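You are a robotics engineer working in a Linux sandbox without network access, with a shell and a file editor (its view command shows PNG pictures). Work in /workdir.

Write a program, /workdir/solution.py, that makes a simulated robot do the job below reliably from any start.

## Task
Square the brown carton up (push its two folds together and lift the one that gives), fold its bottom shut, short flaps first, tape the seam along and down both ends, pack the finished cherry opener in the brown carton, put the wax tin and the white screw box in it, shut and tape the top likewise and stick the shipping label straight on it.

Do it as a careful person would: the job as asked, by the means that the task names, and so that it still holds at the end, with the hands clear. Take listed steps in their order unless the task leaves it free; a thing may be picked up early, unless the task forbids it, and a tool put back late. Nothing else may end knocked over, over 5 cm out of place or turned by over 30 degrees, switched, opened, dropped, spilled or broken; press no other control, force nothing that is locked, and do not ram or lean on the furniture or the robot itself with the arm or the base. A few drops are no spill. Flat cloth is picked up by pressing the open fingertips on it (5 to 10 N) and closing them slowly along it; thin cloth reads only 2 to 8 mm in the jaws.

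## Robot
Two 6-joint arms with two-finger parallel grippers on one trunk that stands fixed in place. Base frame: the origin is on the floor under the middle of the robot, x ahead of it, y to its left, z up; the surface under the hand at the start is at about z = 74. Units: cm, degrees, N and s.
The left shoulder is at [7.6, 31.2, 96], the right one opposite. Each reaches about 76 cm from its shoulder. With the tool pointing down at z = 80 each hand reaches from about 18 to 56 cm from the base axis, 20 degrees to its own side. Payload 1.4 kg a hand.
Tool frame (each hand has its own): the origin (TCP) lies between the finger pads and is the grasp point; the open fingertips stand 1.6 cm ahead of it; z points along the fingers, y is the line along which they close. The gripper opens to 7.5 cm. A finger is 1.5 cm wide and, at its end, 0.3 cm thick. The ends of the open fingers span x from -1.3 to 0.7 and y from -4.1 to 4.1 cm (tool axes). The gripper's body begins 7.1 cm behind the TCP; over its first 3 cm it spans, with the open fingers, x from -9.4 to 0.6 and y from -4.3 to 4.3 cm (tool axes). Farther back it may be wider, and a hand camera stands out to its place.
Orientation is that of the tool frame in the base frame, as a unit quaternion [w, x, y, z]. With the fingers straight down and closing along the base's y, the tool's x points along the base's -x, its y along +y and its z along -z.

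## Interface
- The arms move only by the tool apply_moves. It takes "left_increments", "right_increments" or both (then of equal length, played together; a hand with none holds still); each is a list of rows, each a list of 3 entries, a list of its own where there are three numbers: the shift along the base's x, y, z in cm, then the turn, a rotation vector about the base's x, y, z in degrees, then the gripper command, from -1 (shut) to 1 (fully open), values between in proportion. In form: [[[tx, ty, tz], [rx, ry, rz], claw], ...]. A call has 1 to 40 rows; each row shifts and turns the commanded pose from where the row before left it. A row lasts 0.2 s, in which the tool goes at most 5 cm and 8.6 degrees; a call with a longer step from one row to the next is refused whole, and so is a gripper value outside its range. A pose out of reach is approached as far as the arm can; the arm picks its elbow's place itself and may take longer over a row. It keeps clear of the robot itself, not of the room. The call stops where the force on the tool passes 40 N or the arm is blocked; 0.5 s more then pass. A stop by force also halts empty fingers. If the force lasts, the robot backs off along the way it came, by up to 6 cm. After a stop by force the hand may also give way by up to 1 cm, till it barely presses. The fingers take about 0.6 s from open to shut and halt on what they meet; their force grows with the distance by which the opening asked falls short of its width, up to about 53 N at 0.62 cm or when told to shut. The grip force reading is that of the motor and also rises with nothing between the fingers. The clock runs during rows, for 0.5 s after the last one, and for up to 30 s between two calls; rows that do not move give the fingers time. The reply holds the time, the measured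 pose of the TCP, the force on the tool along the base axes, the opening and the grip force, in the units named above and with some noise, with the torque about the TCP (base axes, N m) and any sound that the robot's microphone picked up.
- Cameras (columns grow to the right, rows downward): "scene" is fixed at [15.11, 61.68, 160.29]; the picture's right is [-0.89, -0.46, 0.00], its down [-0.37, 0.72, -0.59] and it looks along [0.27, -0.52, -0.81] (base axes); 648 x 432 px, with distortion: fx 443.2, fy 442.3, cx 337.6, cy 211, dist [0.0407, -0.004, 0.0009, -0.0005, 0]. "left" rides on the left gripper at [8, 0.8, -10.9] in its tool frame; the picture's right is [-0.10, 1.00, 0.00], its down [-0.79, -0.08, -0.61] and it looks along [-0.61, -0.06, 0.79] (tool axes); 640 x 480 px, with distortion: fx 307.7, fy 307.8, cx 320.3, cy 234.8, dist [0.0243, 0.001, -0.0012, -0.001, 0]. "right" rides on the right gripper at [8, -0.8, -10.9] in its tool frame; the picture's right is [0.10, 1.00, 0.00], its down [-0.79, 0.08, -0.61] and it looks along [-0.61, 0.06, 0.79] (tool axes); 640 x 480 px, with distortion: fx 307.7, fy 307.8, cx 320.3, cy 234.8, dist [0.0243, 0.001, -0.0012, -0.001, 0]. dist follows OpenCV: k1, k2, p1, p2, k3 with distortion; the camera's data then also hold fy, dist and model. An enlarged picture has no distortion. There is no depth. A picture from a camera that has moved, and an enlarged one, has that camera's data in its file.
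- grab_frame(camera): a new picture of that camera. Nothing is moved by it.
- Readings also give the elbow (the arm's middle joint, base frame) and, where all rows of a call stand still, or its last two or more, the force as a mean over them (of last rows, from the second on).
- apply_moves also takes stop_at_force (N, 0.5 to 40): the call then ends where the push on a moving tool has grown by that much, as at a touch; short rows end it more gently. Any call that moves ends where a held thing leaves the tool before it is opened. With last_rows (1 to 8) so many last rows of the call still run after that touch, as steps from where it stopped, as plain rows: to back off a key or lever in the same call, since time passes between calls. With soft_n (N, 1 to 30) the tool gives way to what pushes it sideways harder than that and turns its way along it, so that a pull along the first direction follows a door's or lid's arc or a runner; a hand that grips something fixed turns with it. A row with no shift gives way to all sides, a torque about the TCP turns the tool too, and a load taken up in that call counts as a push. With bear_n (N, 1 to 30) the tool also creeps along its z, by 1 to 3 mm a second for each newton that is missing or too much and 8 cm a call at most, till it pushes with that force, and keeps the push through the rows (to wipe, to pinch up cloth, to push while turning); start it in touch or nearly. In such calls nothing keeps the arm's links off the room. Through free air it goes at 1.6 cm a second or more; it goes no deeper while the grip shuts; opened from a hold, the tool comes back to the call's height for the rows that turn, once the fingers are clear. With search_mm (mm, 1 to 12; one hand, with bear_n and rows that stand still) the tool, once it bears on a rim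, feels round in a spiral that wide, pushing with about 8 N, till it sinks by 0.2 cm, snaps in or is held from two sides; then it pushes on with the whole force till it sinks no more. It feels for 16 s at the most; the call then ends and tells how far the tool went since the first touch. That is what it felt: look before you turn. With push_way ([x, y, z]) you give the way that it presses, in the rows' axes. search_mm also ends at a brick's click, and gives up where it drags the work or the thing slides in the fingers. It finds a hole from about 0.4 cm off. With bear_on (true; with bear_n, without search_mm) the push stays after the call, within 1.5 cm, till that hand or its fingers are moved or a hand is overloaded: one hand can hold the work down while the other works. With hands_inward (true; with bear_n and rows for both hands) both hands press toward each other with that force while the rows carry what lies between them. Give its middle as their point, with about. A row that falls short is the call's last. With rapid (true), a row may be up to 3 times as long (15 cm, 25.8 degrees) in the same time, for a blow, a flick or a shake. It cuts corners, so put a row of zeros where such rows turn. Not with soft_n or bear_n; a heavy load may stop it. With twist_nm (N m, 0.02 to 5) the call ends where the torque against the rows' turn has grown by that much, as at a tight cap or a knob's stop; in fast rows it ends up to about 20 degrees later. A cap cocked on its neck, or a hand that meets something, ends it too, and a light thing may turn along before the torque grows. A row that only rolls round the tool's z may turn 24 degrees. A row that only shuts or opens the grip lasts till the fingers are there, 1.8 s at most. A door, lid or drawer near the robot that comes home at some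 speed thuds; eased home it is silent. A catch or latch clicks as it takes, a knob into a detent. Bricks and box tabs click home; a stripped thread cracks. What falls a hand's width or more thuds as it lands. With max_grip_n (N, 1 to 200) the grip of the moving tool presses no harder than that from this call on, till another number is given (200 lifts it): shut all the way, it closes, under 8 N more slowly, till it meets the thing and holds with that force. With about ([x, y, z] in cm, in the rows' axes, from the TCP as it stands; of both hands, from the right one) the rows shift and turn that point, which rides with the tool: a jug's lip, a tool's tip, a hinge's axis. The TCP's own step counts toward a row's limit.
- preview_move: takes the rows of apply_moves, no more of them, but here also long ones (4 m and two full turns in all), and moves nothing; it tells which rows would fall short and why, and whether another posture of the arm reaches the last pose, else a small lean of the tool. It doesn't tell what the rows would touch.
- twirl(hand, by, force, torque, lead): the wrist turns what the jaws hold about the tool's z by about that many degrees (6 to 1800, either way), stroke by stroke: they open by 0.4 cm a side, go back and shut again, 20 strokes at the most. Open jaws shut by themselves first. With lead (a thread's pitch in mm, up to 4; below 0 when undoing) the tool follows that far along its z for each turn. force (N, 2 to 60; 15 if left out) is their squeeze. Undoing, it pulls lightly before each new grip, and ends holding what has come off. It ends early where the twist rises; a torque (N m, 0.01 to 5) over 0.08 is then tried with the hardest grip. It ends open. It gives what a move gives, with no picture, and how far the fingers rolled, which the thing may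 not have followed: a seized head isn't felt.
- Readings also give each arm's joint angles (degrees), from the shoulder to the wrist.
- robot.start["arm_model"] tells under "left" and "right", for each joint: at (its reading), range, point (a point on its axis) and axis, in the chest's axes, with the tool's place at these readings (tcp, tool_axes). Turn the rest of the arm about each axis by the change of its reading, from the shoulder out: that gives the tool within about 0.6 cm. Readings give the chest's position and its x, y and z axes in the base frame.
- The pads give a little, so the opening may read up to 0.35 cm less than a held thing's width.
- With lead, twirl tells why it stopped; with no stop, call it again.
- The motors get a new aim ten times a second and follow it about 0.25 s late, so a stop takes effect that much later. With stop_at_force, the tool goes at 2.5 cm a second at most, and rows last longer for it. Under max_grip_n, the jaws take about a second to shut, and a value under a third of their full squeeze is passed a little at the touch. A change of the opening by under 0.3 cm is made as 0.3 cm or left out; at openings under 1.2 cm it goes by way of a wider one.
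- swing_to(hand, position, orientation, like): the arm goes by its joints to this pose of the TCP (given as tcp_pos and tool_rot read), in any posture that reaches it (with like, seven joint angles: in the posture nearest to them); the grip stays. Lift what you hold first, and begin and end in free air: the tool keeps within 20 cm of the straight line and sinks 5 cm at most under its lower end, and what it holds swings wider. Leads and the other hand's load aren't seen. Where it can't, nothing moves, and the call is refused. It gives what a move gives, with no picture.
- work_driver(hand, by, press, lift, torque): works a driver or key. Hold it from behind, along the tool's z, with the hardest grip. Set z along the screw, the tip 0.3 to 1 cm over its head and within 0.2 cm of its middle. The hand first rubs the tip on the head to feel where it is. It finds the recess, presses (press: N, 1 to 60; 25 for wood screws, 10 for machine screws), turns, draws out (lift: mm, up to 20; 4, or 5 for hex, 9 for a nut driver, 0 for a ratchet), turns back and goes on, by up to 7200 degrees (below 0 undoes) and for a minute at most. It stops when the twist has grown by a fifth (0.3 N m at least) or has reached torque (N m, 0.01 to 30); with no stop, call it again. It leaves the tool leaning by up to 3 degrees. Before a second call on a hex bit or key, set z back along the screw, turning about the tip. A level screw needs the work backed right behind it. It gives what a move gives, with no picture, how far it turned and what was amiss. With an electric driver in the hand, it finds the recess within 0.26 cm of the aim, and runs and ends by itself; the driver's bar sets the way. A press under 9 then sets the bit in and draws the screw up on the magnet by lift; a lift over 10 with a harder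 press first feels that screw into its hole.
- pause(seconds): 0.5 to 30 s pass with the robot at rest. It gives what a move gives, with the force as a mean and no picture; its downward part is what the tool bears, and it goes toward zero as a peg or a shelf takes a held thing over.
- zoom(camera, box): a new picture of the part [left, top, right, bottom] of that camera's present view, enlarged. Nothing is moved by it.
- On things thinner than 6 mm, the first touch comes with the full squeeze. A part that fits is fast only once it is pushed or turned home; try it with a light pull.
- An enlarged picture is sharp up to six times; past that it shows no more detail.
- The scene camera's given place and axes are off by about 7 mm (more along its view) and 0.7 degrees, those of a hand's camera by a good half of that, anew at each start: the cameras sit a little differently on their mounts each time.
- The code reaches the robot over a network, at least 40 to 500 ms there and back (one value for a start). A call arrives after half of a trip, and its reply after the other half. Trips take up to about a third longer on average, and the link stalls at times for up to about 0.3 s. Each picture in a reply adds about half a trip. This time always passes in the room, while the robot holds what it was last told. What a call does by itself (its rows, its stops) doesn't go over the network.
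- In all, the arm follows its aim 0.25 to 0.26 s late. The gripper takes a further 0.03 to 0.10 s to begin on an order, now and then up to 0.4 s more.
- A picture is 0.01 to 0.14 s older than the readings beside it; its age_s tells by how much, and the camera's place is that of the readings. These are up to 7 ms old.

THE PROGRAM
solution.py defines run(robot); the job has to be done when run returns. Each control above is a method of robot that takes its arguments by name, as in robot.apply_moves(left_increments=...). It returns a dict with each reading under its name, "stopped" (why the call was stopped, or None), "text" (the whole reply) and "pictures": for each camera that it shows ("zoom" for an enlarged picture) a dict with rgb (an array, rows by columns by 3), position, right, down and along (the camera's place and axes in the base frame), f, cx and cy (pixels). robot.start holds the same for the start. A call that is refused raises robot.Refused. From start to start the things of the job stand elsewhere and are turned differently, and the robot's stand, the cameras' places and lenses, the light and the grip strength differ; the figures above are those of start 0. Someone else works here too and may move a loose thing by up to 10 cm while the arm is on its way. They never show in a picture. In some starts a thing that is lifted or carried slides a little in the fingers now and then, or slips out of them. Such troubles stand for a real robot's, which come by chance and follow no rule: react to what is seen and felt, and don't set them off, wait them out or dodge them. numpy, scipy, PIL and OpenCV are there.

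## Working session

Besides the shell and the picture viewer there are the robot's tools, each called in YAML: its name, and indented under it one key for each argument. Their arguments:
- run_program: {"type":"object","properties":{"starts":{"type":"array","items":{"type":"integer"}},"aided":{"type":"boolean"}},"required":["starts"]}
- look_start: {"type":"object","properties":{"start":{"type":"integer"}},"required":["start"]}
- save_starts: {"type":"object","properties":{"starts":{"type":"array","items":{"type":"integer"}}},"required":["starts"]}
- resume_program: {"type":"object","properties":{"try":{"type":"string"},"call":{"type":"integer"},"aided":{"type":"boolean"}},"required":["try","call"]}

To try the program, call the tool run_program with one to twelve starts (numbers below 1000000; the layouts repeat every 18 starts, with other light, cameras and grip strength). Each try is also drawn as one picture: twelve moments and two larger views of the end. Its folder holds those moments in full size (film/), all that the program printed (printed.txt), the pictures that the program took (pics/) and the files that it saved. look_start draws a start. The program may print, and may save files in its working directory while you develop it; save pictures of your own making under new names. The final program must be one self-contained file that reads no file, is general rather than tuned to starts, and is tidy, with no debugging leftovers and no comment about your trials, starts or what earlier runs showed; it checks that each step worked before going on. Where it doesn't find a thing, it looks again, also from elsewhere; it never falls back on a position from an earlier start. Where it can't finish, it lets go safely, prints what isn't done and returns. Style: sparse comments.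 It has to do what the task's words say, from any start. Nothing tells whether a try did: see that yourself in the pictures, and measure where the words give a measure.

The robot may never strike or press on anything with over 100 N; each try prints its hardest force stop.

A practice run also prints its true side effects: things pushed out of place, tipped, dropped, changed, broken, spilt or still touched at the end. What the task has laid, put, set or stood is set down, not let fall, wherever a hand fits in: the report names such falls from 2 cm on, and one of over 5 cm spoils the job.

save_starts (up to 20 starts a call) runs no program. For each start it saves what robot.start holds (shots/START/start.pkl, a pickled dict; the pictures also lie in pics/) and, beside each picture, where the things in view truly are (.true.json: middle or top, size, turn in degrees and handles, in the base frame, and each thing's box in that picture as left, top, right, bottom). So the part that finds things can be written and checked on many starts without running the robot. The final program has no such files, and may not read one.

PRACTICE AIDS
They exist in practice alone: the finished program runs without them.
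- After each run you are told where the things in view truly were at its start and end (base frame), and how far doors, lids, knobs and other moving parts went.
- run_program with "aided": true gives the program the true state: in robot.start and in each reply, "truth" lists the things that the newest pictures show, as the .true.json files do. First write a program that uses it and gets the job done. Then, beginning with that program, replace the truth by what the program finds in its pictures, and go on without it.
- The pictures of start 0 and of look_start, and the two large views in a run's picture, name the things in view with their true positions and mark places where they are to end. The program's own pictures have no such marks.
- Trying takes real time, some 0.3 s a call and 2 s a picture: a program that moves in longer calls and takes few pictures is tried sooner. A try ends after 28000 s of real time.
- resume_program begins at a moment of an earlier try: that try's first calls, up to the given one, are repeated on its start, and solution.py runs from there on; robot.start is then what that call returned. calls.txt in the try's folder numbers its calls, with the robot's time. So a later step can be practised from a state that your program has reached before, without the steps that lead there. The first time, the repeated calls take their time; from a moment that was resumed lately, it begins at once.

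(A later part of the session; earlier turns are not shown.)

```bash
cd /workdir && cat src/30_vision.py src/40_things.py src/50_eyes.py
```

```text
# ---------------------------------------------------------------- pictures

def hand_solids(opening):
    finger = np.array([(0.7, 0, 1.6), (-1.3, 0, 1.6), (-1.3, 0.4, 1.6), (0.7, 0.4, 1.6), (0.8, 0, -7.1),
                       (-9.4, 0, -7.1), (0.8, 2.8, -6.5), (0.8, 2.6, -4.5), (-4, 3, -5)]) + (0, opening / 2, 0)
    return [block((-9.5, 1.5), (-5.75, 5.75), (-14.7, -6.9))] + [Solid(HERE, finger * (1, s, 1), None) for s in (1, -1)]


class View:
    """An undistorted picture with the pose of its camera."""

    def __init__(self, picture, cast=(0, 0)):
        self.f, self.mid, self.cast = picture["f"], vec(picture["cx"], picture["cy"]), cast
        ideal = np.array([[self.f, 0, self.mid[0]], [0, self.f, self.mid[1]], [0, 0, 1]])
        lens = ideal.copy()
        lens[1, 1] = picture.get("fy", self.f)
        height, width = picture["rgb"].shape[:2]
        u, v = cv2.initUndistortRectifyMap(lens, np.array(picture.get("dist", [0.0] * 5)), None, ideal, (width, height), cv2.CV_32F)
        rgb = cv2.remap(np.ascontiguousarray(picture["rgb"]), u, v, cv2.INTER_LINEAR, borderMode=cv2.BORDER_REPLICATE)
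        self.rgb = cv2.GaussianBlur(rgb, (0, 0), 0.8)
        self.size = vec(width, height)
        self.hidden = self.rim = (u < 0) | (v < 0) | (u > width - 1) | (v > height - 1)
        ahead = unit(vec(*picture["along"]))
        down = unit(np.cross(ahead, picture["right"]))
        self.pose = at(*picture["position"])
        self.pose[:3, :3] = vec(np.cross(down, ahead), down, ahead)

    def tones(self):
        """Log ratios of red to green and of green to blue, and brightness."""
        r, g, b = cv2.split(np.log(self.rgb + np.float32(6)))
        return r - g - np.float32(self.cast[0]), g - b - np.float32(self.cast[1]), np.exp(np.maximum(np.maximum(r, g), b)) - 6

    def edges(self):
        light = np.log(self.rgb[..., 0] + np.float32(20))
        return ramp(cv2.morphologyEx(light, cv2.MORPH_GRADIENT, np.ones((5, 5))), 0.12, 0.24)

    def project(self, points):
        d = (points - pos(self.pose)) @ self.pose[:3, :3]
        return self.mid + self.f * d[..., :2] / np.maximum(d[..., 2:], 1e-3)

    def ray(self, uv):
        xy = (uv - self.mid) / self.f
        return along(self.pose, vec(xy[..., 0], xy[..., 1], 1))

    def paint(self, solids, grow=0):
        mask = np.zeros(self.rim.shape, np.uint8)
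        for solid in solids:
            points = corners([solid])
            depth = (points - pos(self.pose)) @ self.pose[:3, 2] - 1
            ahead, behind = points[depth > 0], points[depth <= 0]
            if len(ahead):
                share = depth[depth > 0][:, None] / (depth[depth > 0][:, None] - depth[depth <= 0])
                cuts = ahead[:, None] + (behind - ahead[:, None]) * share[..., None]
                uv = self.project(np.vstack([ahead, cuts.reshape(-1, 3)]))
                cv2.fillConvexPoly(mask, cv2.convexHull(np.round(uv * 8).astype(np.int32)), 1, shift=3)
        return (cv2.dilate(mask, np.ones((2 * grow + 1,) * 2, np.uint8)) if grow else mask) > 0

    def paint_balls(self, centres, radii):
        mask = np.zeros(self.rim.shape, np.uint8)
        depths = (centres - pos(self.pose)) @ self.pose[:3, 2]
        for uv, radius, depth in zip(self.project(centres), radii, depths):
            if depth > radius:
                cv2.circle(mask, (int(uv[0]), int(uv[1])), int(self.f * radius / depth) + 4, 1, -1)
        return mask > 0


def sample(image, uv, outside=0.0):
    places = np.clip(uv, -9, 9999).astype(np.float32).reshape(-1, uv.shape[-2], 2)
    got = cv2.remap(np.asarray(image, np.float32), places, None, cv2.INTER_LINEAR, borderValue=outside)
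    return got.reshape(uv.shape[:-1] + image.shape[2:])


def shown(views, colour, points):
    """For each point, how well the views that see it agree with a colour, and how many do see it."""
    total, count = 0, 0
    for view in views:
        uv = view.project(points)
        seen = sample(view.hidden, uv, 1.0) == 0
        total, count = total + seen * sample(colour(*view.tones()), uv), count + seen
    return total / np.maximum(count, 1), count


def outline(view, solids, pitch=6):
    """Points on the solids' common silhouette, as corner pairs and shares between them, with outward normals."""
    points = corners(solids)
    firsts = np.cumsum([0] + [len(s.corners) for s in solids])
    edges = np.vstack([s.edges + k for s, k in zip(solids, firsts)])
    span = norm(np.diff(view.project(points)[edges], axis=1)[:, 0], axis=1)
    count = np.clip(np.round(span / pitch), span > 2.5, 80).astype(int)
    pairs = np.repeat(edges, count, axis=0)
    share = np.concatenate([(np.arange(n) + 0.5) / max(n, 1) for n in count])[:, None]
    a, b = points[pairs[:, 0]], points[pairs[:, 1]]
    marks = a + (b - a) * share
    uv = view.project(marks)
    normal = unit((view.project(marks + (b - a) * 1e-3) - uv)[:, ::-1] * (1, -1))
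    if not len(uv):
        return pairs, share, normal
    one, other = sample(view.paint(solids), np.array([uv + 1.5 * normal, uv - 1.5 * normal]))
    keep = (np.abs(one - other) > 0.7) & ((marks - pos(view.pose)) @ view.pose[:3, 2] > 3)
    keep &= np.all((uv > 6) & (uv < view.size - 7), axis=1)
    return pairs[keep], share[keep], (normal * np.sign(other - one)[:, None])[keep]


def find_edges(view, score, uv, normal, reach):
    """How far along each normal the thing ends in the picture, whether it does, and whether that could be seen."""
    steps = np.arange(-reach - 4, reach + 5)
    lines = uv[:, None] + normal[:, None] * steps[:, None]
    inside, hidden = sample(score, lines) / 255, sample(view.hidden, lines, 1.0) > 0
    k = np.arange(4, len(steps) - 4)
    drop = (inside[:, k - 2] + inside[:, k - 3] - inside[:, k + 2] - inside[:, k + 3]) / 2
    drop[hidden[:, k - 4] | hidden[:, k] | hidden[:, k + 4]] = 0
    change = norm(np.gradient(sample(view.rgb, lines), axis=1), axis=2)
    sharp = change[:, k] / (change[:, k] + 15)
    best = np.argmax((drop > 0.4) * (drop + sharp) * (1 - 0.35 * np.abs(steps[k]) / reach), axis=1)
    rows = np.arange(len(uv))
    near = k[best][:, None] + np.arange(-2, 3)
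    weight = change[rows[:, None], near] ** 2 + 1e-6
    return (steps[near] * weight).sum(1) / weight.sum(1), drop[rows, best] > 0.4, ~hidden[:, reach:reach + 9].any(1)


def fit(views, model, guess, spread, reaches=(24, 14, 8, 4, 3), start=None):
    """Fit a model's silhouettes to pictures; model(x) gives solids by their colour and may move the cameras.

    Returns the parameters and the share of the visible outline that matches."""
    guess, spread = np.array(guess, float), np.array(spread, float)
    x = np.array(guess if start is None else start, float)
    free = np.flatnonzero(spread)
    scores = [(view, colour, (255 * colour(*view.tones())).astype(np.uint8)) for view in views for colour in model(x)]

    def seen(x):
        points = {colour: corners(solids) for colour, solids in model(x).items()}
        return [view.project(points[colour][pairs[:, 0]] * (1 - share) + points[colour][pairs[:, 1]] * share)
                for (view, colour, _), (pairs, share, _) in zip(scores, marks)]

    def across(x):
        return np.concatenate([(uv * mark[2]).sum(1) for uv, mark in zip(seen(x), marks)])

    for reach in reaches:
        parts = model(x)
        marks = [outline(view, parts[colour]) for view, colour, _ in scores]
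        found = [find_edges(view, score, uv, mark[2], reach)
                 for (view, _, score), uv, mark in zip(scores, seen(x), marks) if len(uv)]
        if not found:
            return x, 0.0
        gap, good, clear = (np.concatenate(part) for part in zip(*found))
        now = across(x)
        slope = np.column_stack([across(x + np.eye(len(x))[i] * spread[i] * 0.01) - now for i in free]) * 100
        step = np.zeros(len(free))
        for scale in (reach, reach / 2, reach / 4, reach / 4):
            weight = good / (1 + ((gap - slope @ step) / scale) ** 2) / (2 + reach / 2) ** 2
            step = np.linalg.solve(slope.T @ (slope * weight[:, None]) + np.eye(len(free)),
                                   slope.T @ (weight * gap) - (x - guess)[free] / spread[free])
        x[free] += step * spread[free]
    size = norm(np.ptp(corners(sum(model(x).values(), [])), axis=0))
    return x, np.sum(good & (np.abs(gap - slope @ step) < 0.7 * reach)) / max(clear.sum(), 2 * size)


def search(views, colour, solids, height, xs, ys, yaws, taken=(), count=3, cell=0.5):
    """The likeliest places (x, y, yaw) of a shape whose section at this height has a colour."""
    X, Y = np.meshgrid(np.arange(*xs, cell), np.arange(*ys, cell))
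    score, seen = shown(views, colour, vec(X, Y, height))
    for solid in taken:
        score[distance(vec(X, Y, np.c_[[0.5, 3]][..., None] + TABLE), solid).min(0) < 0.7] = 0
    plan = ((score - 0.4) * (seen > 0)).astype(np.float32)
    half = int(norm(corners(solids)[:, :2], axis=1).max() / cell) + 5
    matches = []
    for angle in yaws:
        shape = np.zeros((2 * half + 1,) * 2, np.float32)
        for solid in placed(rz(angle), solids):
            cv2.fillConvexPoly(shape, cv2.convexHull(np.round(corners([solid])[:, :2] / cell + half).astype(np.int32)), 1)
        ring = cv2.dilate(shape, np.ones((9, 9), np.uint8)) - cv2.dilate(shape, np.ones((3, 3), np.uint8))
        matches.append(cv2.filter2D(plan, -1, shape / shape.sum() - 0.7 * ring / ring.sum(), borderType=cv2.BORDER_CONSTANT))
    best, angles = np.max(matches, 0), np.argmax(matches, 0)
    places = []
    for _ in range(count):
        k = best.argmax()
        places.append(vec(X.flat[k], Y.flat[k], yaws[angles.flat[k]]))
        best[np.hypot(X - X.flat[k], Y - Y.flat[k]) < 4] = -9
    return places


# ---------------------------------------------------------------- things

TABLE, TABLE_HALF = 74.0, vec(31.5, 47.3)
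TABLE_TOP = block((-90, 150), (-150, 150), (0, TABLE))


def brown(red, yellow, bright):
    return ramp(red + yellow, 0.2, 0.36) * ramp(red, 0.0, 0.08) * ramp(bright, 25, 45)


def cherry(red, yellow, bright):
    return ramp(red, 0.24, 0.32) * ramp(red - 0.7 * yellow, 0, 0.06)


def green(red, yellow, bright):
    return ramp(-red, 0.03, 0.09) * ramp(yellow - red, 0.08, 0.16) * ramp(yellow, -0.08, 0)


def blue(red, yellow, bright):
    return ramp(-red - yellow, 0.25, 0.5) * ramp(-yellow, 0.05, 0.2)


def orange(red, yellow, bright):
    return ramp(yellow, 0.38, 0.5) * ramp(red, 0.16, 0.24)


def lemon(red, yellow, bright):
    return ramp(yellow - 2 * np.abs(red), 0.05, 0.25) * ramp(yellow, 0.25, 0.45)


def white(red, yellow, bright):
    return ramp(-np.abs(red) - np.abs(yellow), -0.24, -0.14) * ramp(bright, 105, 165)


def white_or_blue(red, yellow, bright):
    return (1 - green(red, yellow, bright)) * ramp(-red - yellow, -0.25, -0.12) * ramp(bright + 60 * np.minimum(yellow, 0), 55, 85)


def on_table(x):
    return at(x[0], x[1], TABLE) @ rz(x[2])


BOARD, FLAT = 0.36, 2
LONG, WIDE, HIGH, FLAP = 30.0, 16.4, 12.1, 8.3
LYING = WIDE / 2 + BOARD


def carton_solids(shear=90, bottom=(0, 0, 0, 0), top=(0, 0, 0, 0)):
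    """The carton about its middle, front wall toward -z, bottom toward -x. Flap angles: front, left, back, right."""
    wall, solids = at(0, (WIDE * sincos(shear)[1] - LONG) / 2, -WIDE / 2), []
    for i, (length, bend) in enumerate(((LONG, 180 - shear), (WIDE, shear)) * 2):
        half = HIGH / 2 - BOARD * (i % 2)
        solids.append(block((-HIGH / 2, HIGH / 2), (-0.1, length + 0.1), (-BOARD, 0), wall))
        for end, angles in ((-1, bottom), (1, top)):
            solids.append(block((0, end * FLAP), (0.15, length - 0.15), (-BOARD / 2, BOARD / 2),
                                wall @ at(end * half, 0, -BOARD / 2) @ ry(-end * angles[i])))
        wall = wall @ at(y=length) @ rx(bend)
    return solids


# The gun lying on its side plate: the roller stands on the origin, the handle points toward -x.
GUN_RISE, HANDLE_Y, GUN_MIDDLE = 2.9, 3.45, vec(-14.1, 5.1, 0)
HANDLE = prism([(HANDLE_Y + y, GUN_RISE + z) for s in (1, -1) for y, z in s * vec([1.1, 0.7, -0.7, -1.1], [1.45, 1.85, 1.85, 1.45])],
               -29.4, -16.8, rz(90) @ rx(90))
ROLL, HUB, ROLLER = drum(-10.6, 5.95, 5.4, 0.5, 5.3), drum(-10.6, 5.95, 3.4, 5.3, 5.4), drum(0, 0, 1.2, 0.5, 5.3, 10)
LEADER = prism([(-6.3, 9.1), (-6.4, 9), (-1.1, -0.5), (-1, -0.4)], 0.5, 5.3)
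# A dropped gun may point either way, and rest on its plate, its roller, its open side or its roll.
GUN_LAYS = [at(-23.1, HANDLE_Y, rise) @ rz(spin) @ ry(-pitch) @ rx(roll) @ at(23.1, -HANDLE_Y, -GUN_RISE)
            for roll, pitch, rise in ((0, 0, GUN_RISE), (90, 7, 1.9), (180, 0, 2.7), (270, 21, 3.3)) for spin in (0, 180)]

OPENER_SIDE = np.array([(-13.9, 3), (-13, 5.5), (-11, 6.6), (-8, 7.25), (-5, 7), (-2, 6.3), (1, 5.1), (3.5, 3.9),
                        (5.3, 2.55), (10, 2.45), (11.5, 3.3), (13, 3.1), (13.8, 2)])
OPENER = [prism(np.vstack([part, part[::-1] * (1, -1)]), 0, 1.9) for part in (OPENER_SIDE[:9], OPENER_SIDE[8:10], OPENER_SIDE[9:])]
TRUCK = block((-6, -1), (-6.6, 6.6), (0, 4.1))
TIN_HIGH = 2.2
TIN, BOX = drum(0, 0, 2.5, 0, TIN_HIGH), block((-2.75, 2.75), (-2, 2), (0, 2))
LABEL_RISE = 7.5
LABEL = block((-5.7, 5.7), (-3.8, 3.8), (LABEL_RISE, LABEL_RISE + 0.02))

# looks: solids by colour; mark: what is searched for first, and at which height; bulk: what the arms keep off.
Kind = namedtuple("Kind", "looks mark yaws bulk")
KINDS = {
    "table": Kind({green: [block(*np.outer(TABLE_HALF, (-1, 1)), (-0.02, 0))]}, None, [0],
                  [block((-150, 60), (-90, -47.3), (-60, 150)), block((32, 60), (-90, 90), (-60, 150)),
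                   block((-14, 60), (47.3, 120), (-60, 16.5)), block((12, 60), (49, 120), (0, 34))]),
    "leaflet": Kind({white: [block((0, 0.3), (-21, 21), (0, 29.7), ry(27))]}, (white, [block((0, 2.5), (-21, 21), (0, 1))], 0),
                    np.arange(-24, 25, 3), [block((0, 12), (-21, 21), (0, 29.7), ry(27))]),
    "gun": Kind({blue: [HANDLE, HUB], orange: [ROLL]}, (blue, [HANDLE, HUB], 4.8), np.arange(0, 360, 5),
                [HANDLE, block((-6, 1.2), (-1.2, 4), (0, 5.8))]
                + [block((-5, 5), (-2.7, 2.7), (0, 5.4), at(-10.6, 5.95) @ rz(angle)) for angle in (0, 60, 120)]),
    "opener": Kind({brown: OPENER}, None, np.arange(0, 360, 6), OPENER + [TRUCK]),
    "tin": Kind({lemon: [TIN]}, None, [0], [TIN]),
    "label": Kind({white: [LABEL]}, None, np.arange(-60, 61, 6), [LABEL]),
    "box": Kind({white_or_blue: [BOX]}, (white_or_blue, [BOX], 1), np.arange(0, 180, 15), [BOX]),
}
FEEDER = block((-3.3, 8.5), (-6, 6), (0, LABEL_RISE))


def looks(name, pose):
    return {colour: placed(pose, [part for part in parts if part is not HUB or pose[2, 2] > 0.9])
            for colour, parts in KINDS[name].looks.items()}


# ---------------------------------------------------------------- looking

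# Varied postures of the right arm that face the table; the left arm takes their mirror images.
SURVEY = np.array([(7, 2, 116, 60, 11, -50), (66, -11, 153, -4, -43, -75), (50, 32, 79, 60, -9, 6),
                   (64, 25, 88, 78, -21, 99), (-4, -20, 152, 37, 56, 46), (0, -38, 116, 79, 31, 26)])
UNSEEN = [block((0, 100), (-60, 60), (0, 84)), block((48, 100), (-36, 31), (0, 101)), block((27, 100), (35, 90), (0, 95)),
          block((52, 100), (38, 90), (0, 108)), block((-90, 100), (-90, -42.5), (0, 200))]


class Eyes(Motion):
    """Finds things with the hand cameras."""

    def __init__(self, robot):
        super().__init__(robot)
        for arm in self.arms:
            arm.camera = inv(arm.pose) @ View(robot.start["pictures"][arm.name]).pose
            arm.cast = np.zeros(2)
        self.place = {}

    def snap(self, arm):
        time.sleep(0.25)  # pictures are older than the readings, so let the arm come to rest
        view = View(self.robot.grab_frame(camera=arm.name)["pictures"][arm.name], arm.cast)
        other = self.other(arm)
        view.arm, view.raw, view.opening, view.other = arm, arm.raw, arm.opening, (other.raw, other.opening)
        self.orient(view)
        return view

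    def orient(self, view, show_load=False):
        """Place a view's camera and hide what the robot covers in it."""
        arm, other = view.arm, self.other(view.arm)
        hand = arm.tool(view.raw + arm.offset)
        view.pose = hand @ arm.camera
        raw, opening = view.other
        centres, radii = other.balls(raw + other.offset, opening)
        covers = np.arange(BARE_ARM if show_load else len(radii))
        if show_load and other.load:
            covers = covers[norm(centres[covers] - pos(view.pose), axis=1) < norm(pos(other.pose - view.pose)) + 2]
        view.hidden = view.rim | view.paint(placed(hand, hand_solids(view.opening)) + [PLATFORM], 4)
        view.hidden |= view.paint_balls(centres[covers], radii[covers])

    def find_fingertips(self, arm, views):
        """Set the camera's colour cast by the grey gripper, and its place by the two open fingertips."""
        arm.cast += np.median([[tone[420:, 250:390].mean() for tone in view.tones()[:2]] for view in views], 0)
        light = np.log(np.sort([view.rgb.max(2) for view in views], 0)[-3:].mean(0) + 6)
        wedge = cv2.fillConvexPoly(np.zeros((31, 31)), np.array([(14, 13), (17, 13), (21, 30), (2, 30)]), 1)
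        view, tips, rays = views[0], vec(0.35, [-4, 4], 1.6), []
        view.pose = arm.camera
        for tip, side in zip(view.project(tips), (1, -1)):
            near = tip + vec(*grid(np.arange(-60, 61), np.arange(-50, 51)))
            score = sample(cv2.filter2D(light, -1, (cv2.blur(wedge, (5, 5)) - wedge)[:, ::side]), near)
            rays.append(view.ray(np.average(near, 0, ramp(score / score.max(), 0.9, 1))))
        depths = np.linalg.lstsq(vec(-rays[0], rays[1]), tips[1] - tips[0], rcond=None)[0]
        arm.camera = at(*(tips - rays * depths[:, None]).mean(0) - pos(arm.camera)) @ arm.camera

    def calibrate(self, views):
        """Find the flat carton, and with it how each arm and camera truly stands."""
        for arm in self.arms:
            self.find_fingertips(arm, [view for view in views if view.arm is arm])
        for view in views:
            self.orient(view)
        flat, cameras = carton_solids(FLAT), [arm.camera for arm in self.arms]

        def model(x):
            for arm, camera, own in zip(self.arms, cameras, x[3:].reshape(2, -1)):
                arm.offset, arm.base, arm.camera = own[:6].copy(), at(*own[6:9]), turn(own[9:]) @ camera
            for view in views:
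                view.pose = view.arm.tool(view.raw + view.arm.offset) @ view.arm.camera
            return {brown: placed(on_table(x) @ at(z=LYING), flat)}

        place = search(views, brown, flat, TABLE, (5, 90), (-60, 50), np.arange(-44, 45, 4), count=1, cell=1.0)[0]
        spread = np.r_[4, 4, 5, np.tile([2] * 6 + [0.5] * 6, 2)]
        x, match = fit(views, model, np.r_[place, np.zeros(24)], spread, (48, 36, 24, 14, 8, 5, 4))
        if match < 0.6:
            raise Trouble("the flat carton was not found")
        for view in views:
            self.orient(view)
        return x[:3]

    def viewpoint(self, arm, points, span=(22, 34), way=EZ, cone=40, skip=()):
        """A hand pose whose camera sees some points, above the fingers, from about a given direction."""
        count, draw, points = 3000, self.random, np.atleast_2d(points)
        target = points.mean(0)
        out = unit(unit(way) + unit(draw.randn(count, 3)) * sincos(cone)[0] * draw.rand(count, 1) ** 0.4)
        eyes = target + out * draw.uniform(*span, (count, 1))
        facing = rz(np.degrees(np.arctan2(out[:, 1], out[:, 0]))) @ ry(180 + np.degrees(np.arccos(out[:, 2])))
        cameras = at(*eyes.T) @ facing @ rz(draw.uniform(0, 360, count)) @ rx(-19 if len(points) == 1 else -12)
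        poses = cameras @ inv(arm.camera)
        rating = self.rate(arm, poses, room=4)
        sight = target + (eyes - target)[:, None] * np.linspace(0.2, 1, 12)[:, None]
        for solid in [PLATFORM] + [s for name, solids in self.room.items() if name not in skip for s in solids]:
            rating[distance(sight, solid).min(1) < 1.5] *= 0.3
        x, y, z = apply(inv(cameras), points).T
        framed = ((np.abs(x) < 0.95 * z) & (np.abs(y + 0.23 * z) < 0.47 * z)).mean(0)
        merit = rating + 2 * out @ unit(way) + 4 * framed - norm(arm.solve(poses)[0] - arm.q, axis=1) / 400
        if rating.max() < 0.15:
            raise Trouble(f"the {arm.name} camera cannot be brought there")
        return poses[np.argmax(merit - 9 * (rating < 0.15))]

    def look(self, arm, target, *where, **how):
        self.travel(arm, self.viewpoint(arm, target, *where, **how))
        arm.idle = not arm.load
        return self.snap(arm)

    def note(self, name, pose):
        self.place[name] = pose
        self.room[name] = placed(pose, KINDS[name].bulk)

    def middle(self, name):
        return apply(self.place.get(name, self.place["table"]), corners(KINDS[name].bulk).mean(0))

    def locate(self, name, views, middle, reach, least=0.5):
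        """Note where a thing lies within a region of the table; False if the views do not show it there."""
        kind = KINDS[name]
        colour, solids = next(iter(kind.looks.items()))
        colour, solids, height = kind.mark or (colour, solids, corners(solids)[:, 2].max())
        taken = [s for other, parts in self.room.items() if other not in (name, "top", "table", "feeder", "unseen") for s in parts]
        places = search(views, colour, solids, TABLE + height, *vec(middle[:2] - reach, middle[:2] + reach), kind.yaws, taken)
        known = [self.place[name]] if name in self.place else []
        lays, best = [HERE], (least, None)
        if name == "gun" and known:
            lays = [max(GUN_LAYS, key=lambda lay: lay[2, :3] @ known[0][2, :3])] if name in self.room else GUN_LAYS
        for guess in known + [on_table(place) @ lay for place in places for lay in lays]:
            def pose(x):
                return at(*x[:2]) @ at(*pos(guess)) @ rz(x[2]) @ at(*-pos(guess)) @ guess

            x, match = fit(views, lambda x: looks(name, pose(x)), (0, 0, 0), (2, 2, 10 if len(kind.yaws) > 1 else 0.5), (18, 12, 8, 5, 4))
            framed = np.max([1 - sample(view.rim, view.project(apply(pose(x), corners(kind.bulk))), 1.0) for view in views], 0)
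            match *= ramp(framed.mean(), 0.2, 0.55)
            if match > best[0]:
                best = match + 0.03, pose(x)
                self.note(name, best[1])
        return best[1] is not None

    def find(self, name, arm):
        """Look at a thing's last place, then ever farther round."""
        last, views = self.middle(name), []
        spots = pos(self.place["table"]) + vec(*grid([-14, 16], [-34, 0, 34]), 2)
        for k, target in enumerate([last] * 2 + sorted(spots, key=lambda p: norm(p - last))):
            eye = arm if abs(target[1]) < 15 else self.arms[int(target[1] < 0)]
            with suppress(Trouble):
                views.append(self.look(eye, target, (22, 34) if k == 0 else (32, 48), EZ - 0.2 * k % 0.6 * EX, 50, (name, "feeder")))
                if (k or name in self.room) and self.locate(name, views[-2:], target, 30):
                    return self.place[name]
        raise Trouble(f"the {name} was not found")

    def find_table(self, views):
        """Things cover most of the table, so start from how far its colour extends."""
        points = vec(*np.meshgrid(np.arange(5, 100, 0.5), np.arange(-70, 70, 0.5)), TABLE)
        share, count = shown(views, green, points)
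        (_, right), (far, left) = np.percentile(points[share * count > 1.5, :2], (0.5, 99.5), axis=0)
        place, match = fit(views, lambda x: {green: placed(on_table(x), KINDS["table"].looks[green])},
                           (far - TABLE_HALF[0], (left + right) / 2, 0), (4, 2, 2), (30, 18, 12, 8, 5))
        if match < 0.15:
            raise Trouble("the table's edges were not found")
        self.note("table", on_table(place))

    def survey(self):
        self.room, views = {"unseen": UNSEEN, "top": [TABLE_TOP]}, []
        for arm in self.arms:
            self.rest(arm)
        for arm in self.arms:
            for q in SURVEY * vec(-arm.side, 1, 1, 1, -arm.side, -arm.side):
                self.travel(arm, arm.tool(q))
                views.append(self.snap(arm))
            for x in (36, 64):
                views.append(self.look(arm, vec(x, 35 * arm.side - 4, TABLE), (36, 50), cone=50, skip=("unseen",)))
            self.rest(arm)
        carton = self.calibrate(views)
        self.room["carton"] = placed(on_table(carton) @ at(z=LYING), carton_solids(FLAT))
        self.find_table(views)
        found = {name: self.locate(name, views, pos(self.place["table"]), TABLE_HALF + 1, 0.45) for name in list(KINDS)[1:]}
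        if found["leaflet"]:
            del self.room["unseen"]
        for name in found:
            if not found[name]:
                self.find(name, self.left)
        self.room.pop("unseen", None)
        self.room["feeder"] = placed(self.place["label"], [FEEDER])
        return carton
```

```bash
cd /workdir && cat src/70_hands.py src/75_tape.py
```

```text
# ---------------------------------------------------------------- carrying

ROLL_BALLS = vec(*sincos(np.arange(0, 360, 60)), 0, 0) * 3.2 + (-10.6, 5.95, GUN_RISE, 2.9)
GUN_BALLS = np.vstack([(0, 0, 1.4, 1.4), (0, 0, 4.4, 1.4), (-3, 2.5, GUN_RISE, 2.9), vec([-18, -21, -24, -28], HANDLE_Y, GUN_RISE, 1.7), ROLL_BALLS])
OPENER_BALLS = np.vstack([vec(*(OPENER_SIDE * (1, s) - 0.95 * unit(OPENER_SIDE ** 3 * (1, 8 * s))).T, 0.95, 0.95) for s in (1, 0, -1)])

# For each thing: the widths where it is held, the grip, its weight, the centre of that, and balls that cover it.
Heft = namedtuple("Heft", "widths grip weight centre balls")
HEFTS = {
    "gun": Heft([2.2, 3.7], 200, 4.0, vec(-12, 4.5, 2.6), GUN_BALLS),
    "opener": Heft([3.7], 200, 3.5, vec(-3, 0, 1.2), OPENER_BALLS),
    "tin": Heft([5.0], 20, 0.4, EZ, vec(*sincos(np.arange(0, 360, 60)), 0, 0) * 1.5 + (0, 0, 1.1, 1.1)),
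    "label": Heft([0], 200, 0, LABEL_RISE * EZ, vec(*grid((-2, 1.5, 4.7), (-2.8, 2.8)), LABEL_RISE, 1)),
    "box": Heft([4.0, 6.4], 15, 0.3, EZ, vec(*grid((-1.8, 0, 1.8), (-1, 1)), 1, 1)),
}
APPROACH, REACH_IN = at(z=[-6, 0]), at(z=[-7, 0])


class Hands(Carton):
    """Picks things up, hands them over and sets them down."""

    def grasp(self, arm, name):
        heft = HEFTS[name]
        self.settle(arm)
        self.grip(arm, 0, heft.grip)
        if not heft.widths[0] - 0.6 < arm.opening < heft.widths[-1] + 0.6:
            raise Trouble(f"the {name} is not between the fingers")

    def hold(self, arm, name, grip):
        arm.load = Load(name, inv(grip), *HEFTS[name][2:])
        self.room.pop(name, None)

    def lose(self, arm):
        """Note the spot under the hand as the first to search."""
        name, arm.load = arm.load.name, None
        if name != "label":
            self.place[name] = at(*(pos(arm.pose) - self.middle(name))[:2]) @ self.place[name]

    def take(self, reply):
        super().take(reply)
        for arm in self.arms:
            if self.has_lost(arm):
                raise Slipped(f"the {arm.load.name} slipped")

    @staticmethod
    def has_lost(arm):
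        return arm.load and arm.opening < HEFTS[arm.load.name].widths[0] - 0.8

    def rate_grips(self, arm, name, poses, width=OPEN):
        ways = poses[..., None, :, :] @ APPROACH
        return merit_of(self.rate(arm, ways, 1.5, skip=("arms", name), width=width, touch=("top",)).min(-1))

    def pick(self, arm, name, grips, cost, width):
        """Take a thing by the best of some grips, which are poses in its frame."""
        steady = False
        for tries in range(5):
            ways = (self.place[name] @ grips)[:, None] @ APPROACH
            near = (norm(pos(ways[:, 0] - arm.goal), axis=1) < 2) & (norm(rotvec(ways[:, 0] @ inv(arm.goal)), axis=1) < 12)
            k = self.choose(arm, ways, cost - 0.3 * near, width=width, skip=("arms",), touch=("top", name), room=1.5)
            if tries and near[k]:
                break
            self.travel(arm, ways[k], width)
            last = self.middle(name)
            if not self.locate(name, [self.snap(arm)], last, 18) and not steady:
                self.find(name, arm)
                steady = norm(self.middle(name) - last) < 1.5
        else:
            raise Trouble(f"the {name} does not keep its place")
        self.move(arm.way(ways[k]))
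        self.grasp(arm, name)
        self.hold(arm, name, grips[k])
        self.shift(arm, 4 * EZ, step=0.7)

    def let_go(self, arm, width):
        name, pose = arm.load.name, arm.pose @ arm.load.pose
        arm.load = None
        self.move(arm.way(arm.goal), step=0.5)
        arm.relax()
        self.grip(arm, width)
        self.note(name, on_table((*pos(pose)[:2], yaw(pose))))

    def put(self, arm, places, cost=0):
        """Set the load down on the table, at the best of some places."""
        ways = at(z=[4, 1, -0.2]) @ places[:, None] @ inv(arm.load.pose)
        way = ways[self.choose(arm, ways, cost, skip=("arms",), touch=("top",), room=1.5)]
        self.travel(arm, way)
        self.settle(arm)
        self.move(arm.way(way), step=0.7)
        self.let_go(arm, min(arm.opening + 2.5, OPEN))
        self.move(arm.way(arm.goal @ APPROACH[0]))
        arm.idle = True

    def see_load(self, arm, views):
        """Measure how the load lies in the hand."""
        load, hand = arm.load, arm.pose
        for view in views:
            self.orient(view, show_load=True)
        looks = KINDS[load.name].looks
        if load.name == "gun":
            from_above = all((inv(hand @ load.pose) @ view.pose)[2, 3] > 12 for view in views)
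            looks = {blue: [HANDLE] + [HUB] * from_above, orange: [ROLL, LEADER, ROLLER]}

        def pose(x):
            return at(*x[:3]) @ turn(x[3:]) @ load.pose

        def model(x):
            return {colour: placed(hand @ pose(x), parts) for colour, parts in looks.items()}

        for swing in (0, -15, 15, -35, 35):
            x, match = fit(views, model, vec(0, 0, 0, 0, swing, 0), (1, 0.5, 0.7, 1.5, 6, 2), (40, 24, 14, 8, 5, 4))
            if match > 0.45:
                arm.load = load._replace(pose=pose(x))
                return
        raise Slipped(f"the {load.name} was not seen in the hand")

    def meeting(self, giver, grip, places):
        """The best of some places for the other hand to take the load by a grip: its merit, the grip and the place."""
        taker = self.other(giver)
        self.hold(taker, giver.load.name, grip)
        ways = [(arm, places[:, None] @ inv(arm.load.pose) @ REACH_IN) for arm in self.arms]
        rating = np.min([self.rate(arm, way, 4, skip=("arms",)) for arm, way in ways], (0, 2))
        good = np.argsort(rating)[-200:]
        postures = [(arm, arm.solve(way[good, 1])[0]) for arm, way in ways]
        (left, radii), (right, _) = (arm.balls(q, 6) for arm, q in postures)
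        apart = [ball_gap(a[:, :FOREARM_END], radii[:FOREARM_END], b, radii) / 3 for a, b in ((left, right), (right, left))]
        merit = np.min([rating[good], *apart], 0) - sum(norm(q - arm.q, axis=1) for arm, q in postures) / 2000
        taker.load = None
        return merit.max(), grip, places[good[merit.argmax()]]

    def hand_over(self, giver, places, grips):
        taker, name = self.other(giver), giver.load.name
        _, grip, place = max((self.meeting(giver, grip, places) for grip in grips), key=lambda option: option[0])
        self.travel(giver, place @ inv(giver.load.pose))
        self.travel(taker, place @ grip @ REACH_IN[0], 6)
        self.see_load(giver, [self.snap(taker)])
        self.move(taker.way(giver.pose @ giver.load.pose @ grip @ REACH_IN), step=1.5)
        self.grasp(taker, name)
        self.hold(taker, name, grip)
        giver.load = None
        self.move(giver.way(giver.goal), taker.way(taker.goal), step=0.7, batch=3)
        self.grip(giver, 6)
        self.move(giver.way(giver.goal @ REACH_IN[0]), step=1.5)
        giver.idle = True


# ---------------------------------------------------------------- taping

def handle_grips(x, side, tilt=0, spin=0):
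    return at(x, HANDLE_Y, GUN_RISE) @ rx(side) @ ry(tilt) @ rz(spin)


def both_fit(a, b):
    """Whether two hands can hold the handle by these grips and open, without their wrists twisting too far."""
    wide, shut = hand_balls(6), hand_balls(2.2)
    gaps = [ball_gap(apply(one, wide[:, :3]), wide[:, 3], apply(other, shut[:, :3]), shut[:, 3]) for one, other in ((a, b), (b, a))]
    alike = (a * b).sum(-2)
    return (np.minimum(*gaps) > 0.8) & ((alike[..., 0] > -0.85) | (alike[..., 2] < -0.4))


# The gun goes from the table to the right hand, to the left hand, and the other way round to the right hand again.
ON_TABLE, LIFTED, FOR_LEFT, FOR_RIGHT, AWRY = range(5)
GUN_GRIPS = {LIFTED: at(z=-0.6) @ handle_grips(-22, 180, 0, 180), FOR_LEFT: handle_grips(-26.6, 0), FOR_RIGHT: handle_grips(-18.8, 180)}

# Stations of one strip, up an end wall and along the seam: outward from the middle, and upward from the hinges.
STRIP = np.vstack([vec(LONG / 2 + BOARD, [-5.3, -3.1, -0.9]), vec([11.6, 8.9, 6.2, 3.5, 0.8, -2], BOARD / 2)])
ON_WALL, HELD_BY_TAPE = 3, 6
ROLLER_RADIUS, ROLLER_FORCE = 1.2, 5.5
HANGING = ry(90) @ at(z=-GUN_RISE)


class Tape(Hands):
    """Tapes a seam in two overlapping strips: each hand does its own end, while the other holds the flaps down."""

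    def __init__(self, robot):
        super().__init__(robot)
        self.gun_home, self.gun_in_use, self.bare = HERE, False, {}

    @property
    def gun_stage(self):
        for stage, arm in zip(GUN_GRIPS, (self.right, self.left, self.right)):
            if arm.load and norm(pos(arm.load.pose @ GUN_GRIPS[stage])) < 3 and norm(rotvec(arm.load.pose @ GUN_GRIPS[stage])) < 45:
                return stage
        return AWRY if self.left.load or self.right.load else ON_TABLE

    @staticmethod
    def lifting_grips():
        ahead, up, tilt = grid((0, 0.5, 1, 1.5, 2), (0, 0.5, 1, 1.4), np.arange(0, 25, 3))
        return at(ahead, 0, up) @ GUN_GRIPS[LIFTED] @ ry(tilt), np.abs(ahead - 0.5) / 20 + up / 3 + tilt / 60

    def lift_gun(self):
        """With the right hand in the usual way if that can be done, else with either hand in any way."""
        x, side, askew, tilt, spin = grid((-22.5, -24), np.arange(0, 360, 90), (0, -12, 12), np.arange(-30, 41, 10), (0, 180))
        odd = handle_grips(x, side + askew, tilt, spin) @ at(z=-0.3), 2.5 + np.abs(askew) / 30 + np.abs(tilt) / 80 - (x + 22.5) / 5, 5.8
        options = [(self.right, *self.lifting_grips(), 4.8), (self.right, *odd), (self.left, *odd)]
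        merits = [(self.rate_grips(arm, "gun", self.place["gun"] @ grips, width) - cost).max() for arm, grips, cost, width in options]
        arm, *how = options[np.argmax(merits)]
        self.pick(arm, "gun", *how)

    def gun_places(self):
        """Where the gun may be put back, and what each place costs."""
        x, y, spin = grid((0, 1, 2), (-1, 0, 1, 3), (0, -12, 12))
        return at(x, y) @ self.gun_home @ at(*GUN_MIDDLE) @ rz(spin) @ at(*-GUN_MIDDLE), norm(vec(x, y, spin / 5), axis=1) / 5

    def grip_for(self, stage):
        """The grip for a stage; the right hand's first one must let it lay the gun back."""
        if stage != LIFTED:
            return GUN_GRIPS[stage]
        (grips, cost), (places, far) = self.lifting_grips(), self.gun_places()
        return grips[np.argmax((self.rate_grips(self.right, "gun", places @ grips[:, None], 4.8) - far).max(1) - cost)]

    def righting_grips(self, giver):
        """The other hand's grips that lead to a usual one in the fewest passes."""
        grips, hand = handle_grips(*grid((-18.8, -22.5, -26.6), np.arange(0, 360, 90), (0, 40, 90), (0, 180))), hand_balls(6)
        grips = grips[ball_gap(apply(grips, hand[:, :3]), hand[:, 3], ROLL_BALLS[:, :3], ROLL_BALLS[:, 3]) > 1]
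        grips = np.array([*GUN_GRIPS.values(), *grips[(grips[:, 0, 2] < 0.9) | (grips[:, 0, 3] < -26)], inv(giver.load.pose)])
        fits, passes = both_fit(grips[:, None], grips), np.full((2, len(grips)), 9)
        passes[[1, 0, 1], [0, 1, 2]] = 0
        for _ in range(3):
            passes = np.minimum(passes, np.where(fits, passes[::-1, None] + 1, 9).min(2))
        passes = np.where(fits[-1], passes[int(giver is self.left)], 99)
        return grips[passes == passes.min()]

    def bring_gun(self, stage):
        for _ in range(9):
            if self.gun_stage == stage:
                return
            giver, then = self.left if self.left.load else self.right, self.gun_stage + np.sign(stage - self.gun_stage)
            if self.gun_stage == ON_TABLE:
                self.lift_gun()
            elif self.gun_stage == AWRY:
                self.hand_over(giver, self.meeting_places((18, -10, 104, 0, -15, 0), (36, 10, 124, 360, 90, 360)), self.righting_grips(giver))
            elif then == ON_TABLE:
                self.put(giver, *self.gun_places())
            else:
                self.hand_over(giver, self.meeting_places((14, 0, 110, -8, -15, 90), (30, 6, 124, 24, 95, 90)), [self.grip_for(then)])
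        raise Trouble("the tape gun could not be brought into the right grip")

    def meeting_places(self, low, high):
        x, y, z, swing, pitch, roll = self.random.uniform(low, high, (4000, 6)).T
        return at(x, y, z) @ rz(swing) @ ry(pitch) @ rx(roll) @ inv(handle_grips(-23, 0))

    def hold(self, arm, name, grip):
        if name == "gun" and not self.gun_in_use:
            self.gun_home, self.gun_in_use = self.place[name] if self.gun_astray() else self.gun_home, True
        super().hold(arm, name, grip)

    def gun_astray(self):
        moved = inv(self.gun_home) @ self.place["gun"]
        return norm(apply(moved, GUN_MIDDLE) - GUN_MIDDLE) > 4.3 or norm(rotvec(moved)) > 24

    def see_tape(self):
        """Note which stations of the two strips are no more orange than the card beside them."""
        ends = [self.look(arm, apply(self.mouth, vec([-7, 7, 0, 0], arm.side * vec(15, 15, 15, -3), [0, 0, -7, 0])), (24, 36),
                          vec(-0.1, arm.side, 0.9), 25, ("carton",)) for arm in self.arms]
        views = self.see_carton(LONG_FLAPS, glances=ends)
        for arm, end in zip(self.arms, ends):
            points = apply(self.mouth, vec(np.c_[[-1, 1, -5, 5]], arm.side * STRIP[:, 0], np.maximum(STRIP[:, 1], -4.8)))
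            votes = 0
            for view in views:
                tone, seen = shown([view], lambda red, yellow, bright: red + yellow, points)
                seen[:, :ON_WALL] *= view is end
                votes += (seen[:2] * seen[2:] * np.clip(tone[:2] - tone[2:] - 0.12, -0.12, 0.3)).sum(0)
            self.bare[arm.name] = (votes < 0) | (self.state[LONG_FLAPS].min() < 75)

    def make_room_to_tape(self):
        spots = np.c_[self.state[:3], grid(np.arange(31, 43), np.arange(-4, 7, 2), (0, 5))]
        moved = on_table(spots) @ inv(on_table(self.state))
        merit = np.minimum(self.gap(apply(moved, edge_points(self.room["carton"]))) / 2, self.footing(spots.T) / 1.5).clip(max=1)
        for arm, stage in zip(self.arms, (FOR_LEFT, FOR_RIGHT)):
            way = self.gun_poses(arm, 0, *STRIP.T, np.arange(len(STRIP)) < ON_WALL, 1) @ GUN_GRIPS[stage]
            way = np.concatenate([way, at(z=11) @ way[-1:], at(z=-3) @ way[::3]])
            merit = np.minimum(merit, self.rate(arm, moved[:, None] @ way, skip=("arms", "carton")).min(1))
        for k in np.argsort(norm(spots.T - (*WORK_SPOT, 0), axis=1) / 50 - merit):
            if merit[0] > min(merit[k] - 0.2, 0.6):
                return
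            if self.plan_carry(self.state[:3], spots[:, k], self.turns)[0] > 0.2:
                return self.carry(spots[:, k], self.turns)

    def tape_seam(self):
        if self.gun_stage == ON_TABLE:
            if "gun" not in self.room:
                self.find("gun", self.right)
            self.see_tape()
            self.make_room_to_tape()
        for arm, stage in zip(self.arms, (FOR_LEFT, FOR_RIGHT)):
            if self.bare[arm.name][:-1].any():
                self.bring_gun(stage)
                self.lay_strip(arm)
        if self.gun_astray():
            self.bring_gun(FOR_LEFT)
        self.bring_gun(ON_TABLE)
        self.find("gun", self.right)
        self.see_tape()
        if self.gun_astray():
            raise Trouble("the tape gun is not back in its place")
        if any(bare[:-1].any() for bare in self.bare.values()):
            raise Trouble("the seam is not taped all along")
        self.gun_in_use = False

    def gun_poses(self, arm, aside, out, up, on_wall, gap):
        """The gun with its roller over points of the carton; on_wall is 1 on the end wall and 0 on top."""
        spots = vec(aside, out, up) + vec(0, on_wall, np.logical_not(on_wall)) * (vec(gap) + ROLLER_RADIUS)
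        tilt = np.where(on_wall, -4, 10 - 3 * np.asarray(gap))
        return self.mouth @ at(spots[..., 0]) @ rz(90 - 90 * arm.side) @ at(0, *spots.T[1:]) @ rx(tilt) @ HANGING

    def roller_way(self, arm, aside, out, up, on_wall, gap=0, force=0, drag=0):
        push = along(self.mouth, -vec(0, arm.side * np.maximum(on_wall, drag), np.logical_not(on_wall)) * vec(force))
        return arm.way(self.gun_poses(arm, aside, out, up, on_wall, gap) @ inv(arm.load.pose), push, apply(arm.load.pose, GUN_RISE * EZ))

    def holder_poses(self, arm, out, up):
        return self.mouth @ at(0, arm.side * np.asarray(out), up) @ lean(arm, 90, 38)

    def rips(self, *ways):
        """Follow ways with the roller; whether tape was heard to come off the roll."""
        self.heard = ""
        for way in ways:
            self.move(way, step=0.7)
        return "rip" in self.heard

    def lay_strip(self, arm):
        holder, bare = self.other(arm), self.bare[arm.name]
        self.travel(arm, self.gun_poses(arm, 0, 18, 4, 1, 0) @ inv(arm.load.pose))
        self.see_carton(LONG_FLAPS)
        roll = corners(placed(arm.pose @ arm.load.pose, [ROLL]))
        self.see_load(arm, [self.look(holder, roll, (22, 36), vec(x * arm.side, holder.side, 0.3), 20, ("carton",)) for x in (0.15, 0.7)])
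        self.travel(holder, self.holder_poses(holder, 4, 8), 6.2)
        self.settle(holder)
        self.move(holder.way(self.holder_poses(holder, 4, [4, 2, 0.3]), np.outer([1, 8, 16], -EZ)), step=0.8)

        aside = 0
        self.move(self.roller_way(arm, aside, STRIP[0, 0], [3, STRIP[0, 1]], 1, 1.5))
        self.settle(arm)
        for k, station in enumerate(STRIP):
            on_wall = int(k < ON_WALL)
            first = station if k == 0 else vec(14, station[1]) if k == ON_WALL else STRIP[k - 1]
            if k == ON_WALL:
                self.move(self.roller_way(arm, aside, [STRIP[0, 0]] * 2 + [14], [-0.5, 2.4, 0], [1, 1, 0], [0, 0.2, 1.2]), step=0.7)
                self.settle(arm)
            if k == HELD_BY_TAPE:
                self.move(holder.way(self.holder_poses(holder, [4, 19], [4, 5])))
                self.note_carton(FLAPS, 90)
            land = [self.roller_way(arm, aside, *first, on_wall, 0, [0, ROLLER_FORCE])] * (k in (0, ON_WALL))
            if not self.rips(*land, self.roller_way(arm, aside, *station, on_wall, 0, ROLLER_FORCE, 0.1)) and bare[k]:
                aside = self.seek_seam(arm, aside, first, station, on_wall)
            bare[k] = False
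        self.bare[holder.name][-2:] = False
        self.move(self.roller_way(arm, aside, *STRIP[-1], 0, [0, 11]), step=1.2)
        holder.idle = True

    def seek_seam(self, arm, aside, first, last, on_wall):
        """Roll a stretch again, farther and farther to each side, till the tape takes."""
        stretch = np.array([last, last, first, first, first, last]).T
        for offset in aside + vec(1, -1, 2, -2) * (-1 if aside > 0 else 1):
            if self.rips(self.roller_way(arm, offset, *stretch, on_wall, vec(0, 1, 1, 0, 0, 0), vec(0, 0, 0, 0, 1, 1) * (ROLLER_FORCE + 1))):
                return offset
        return aside
```

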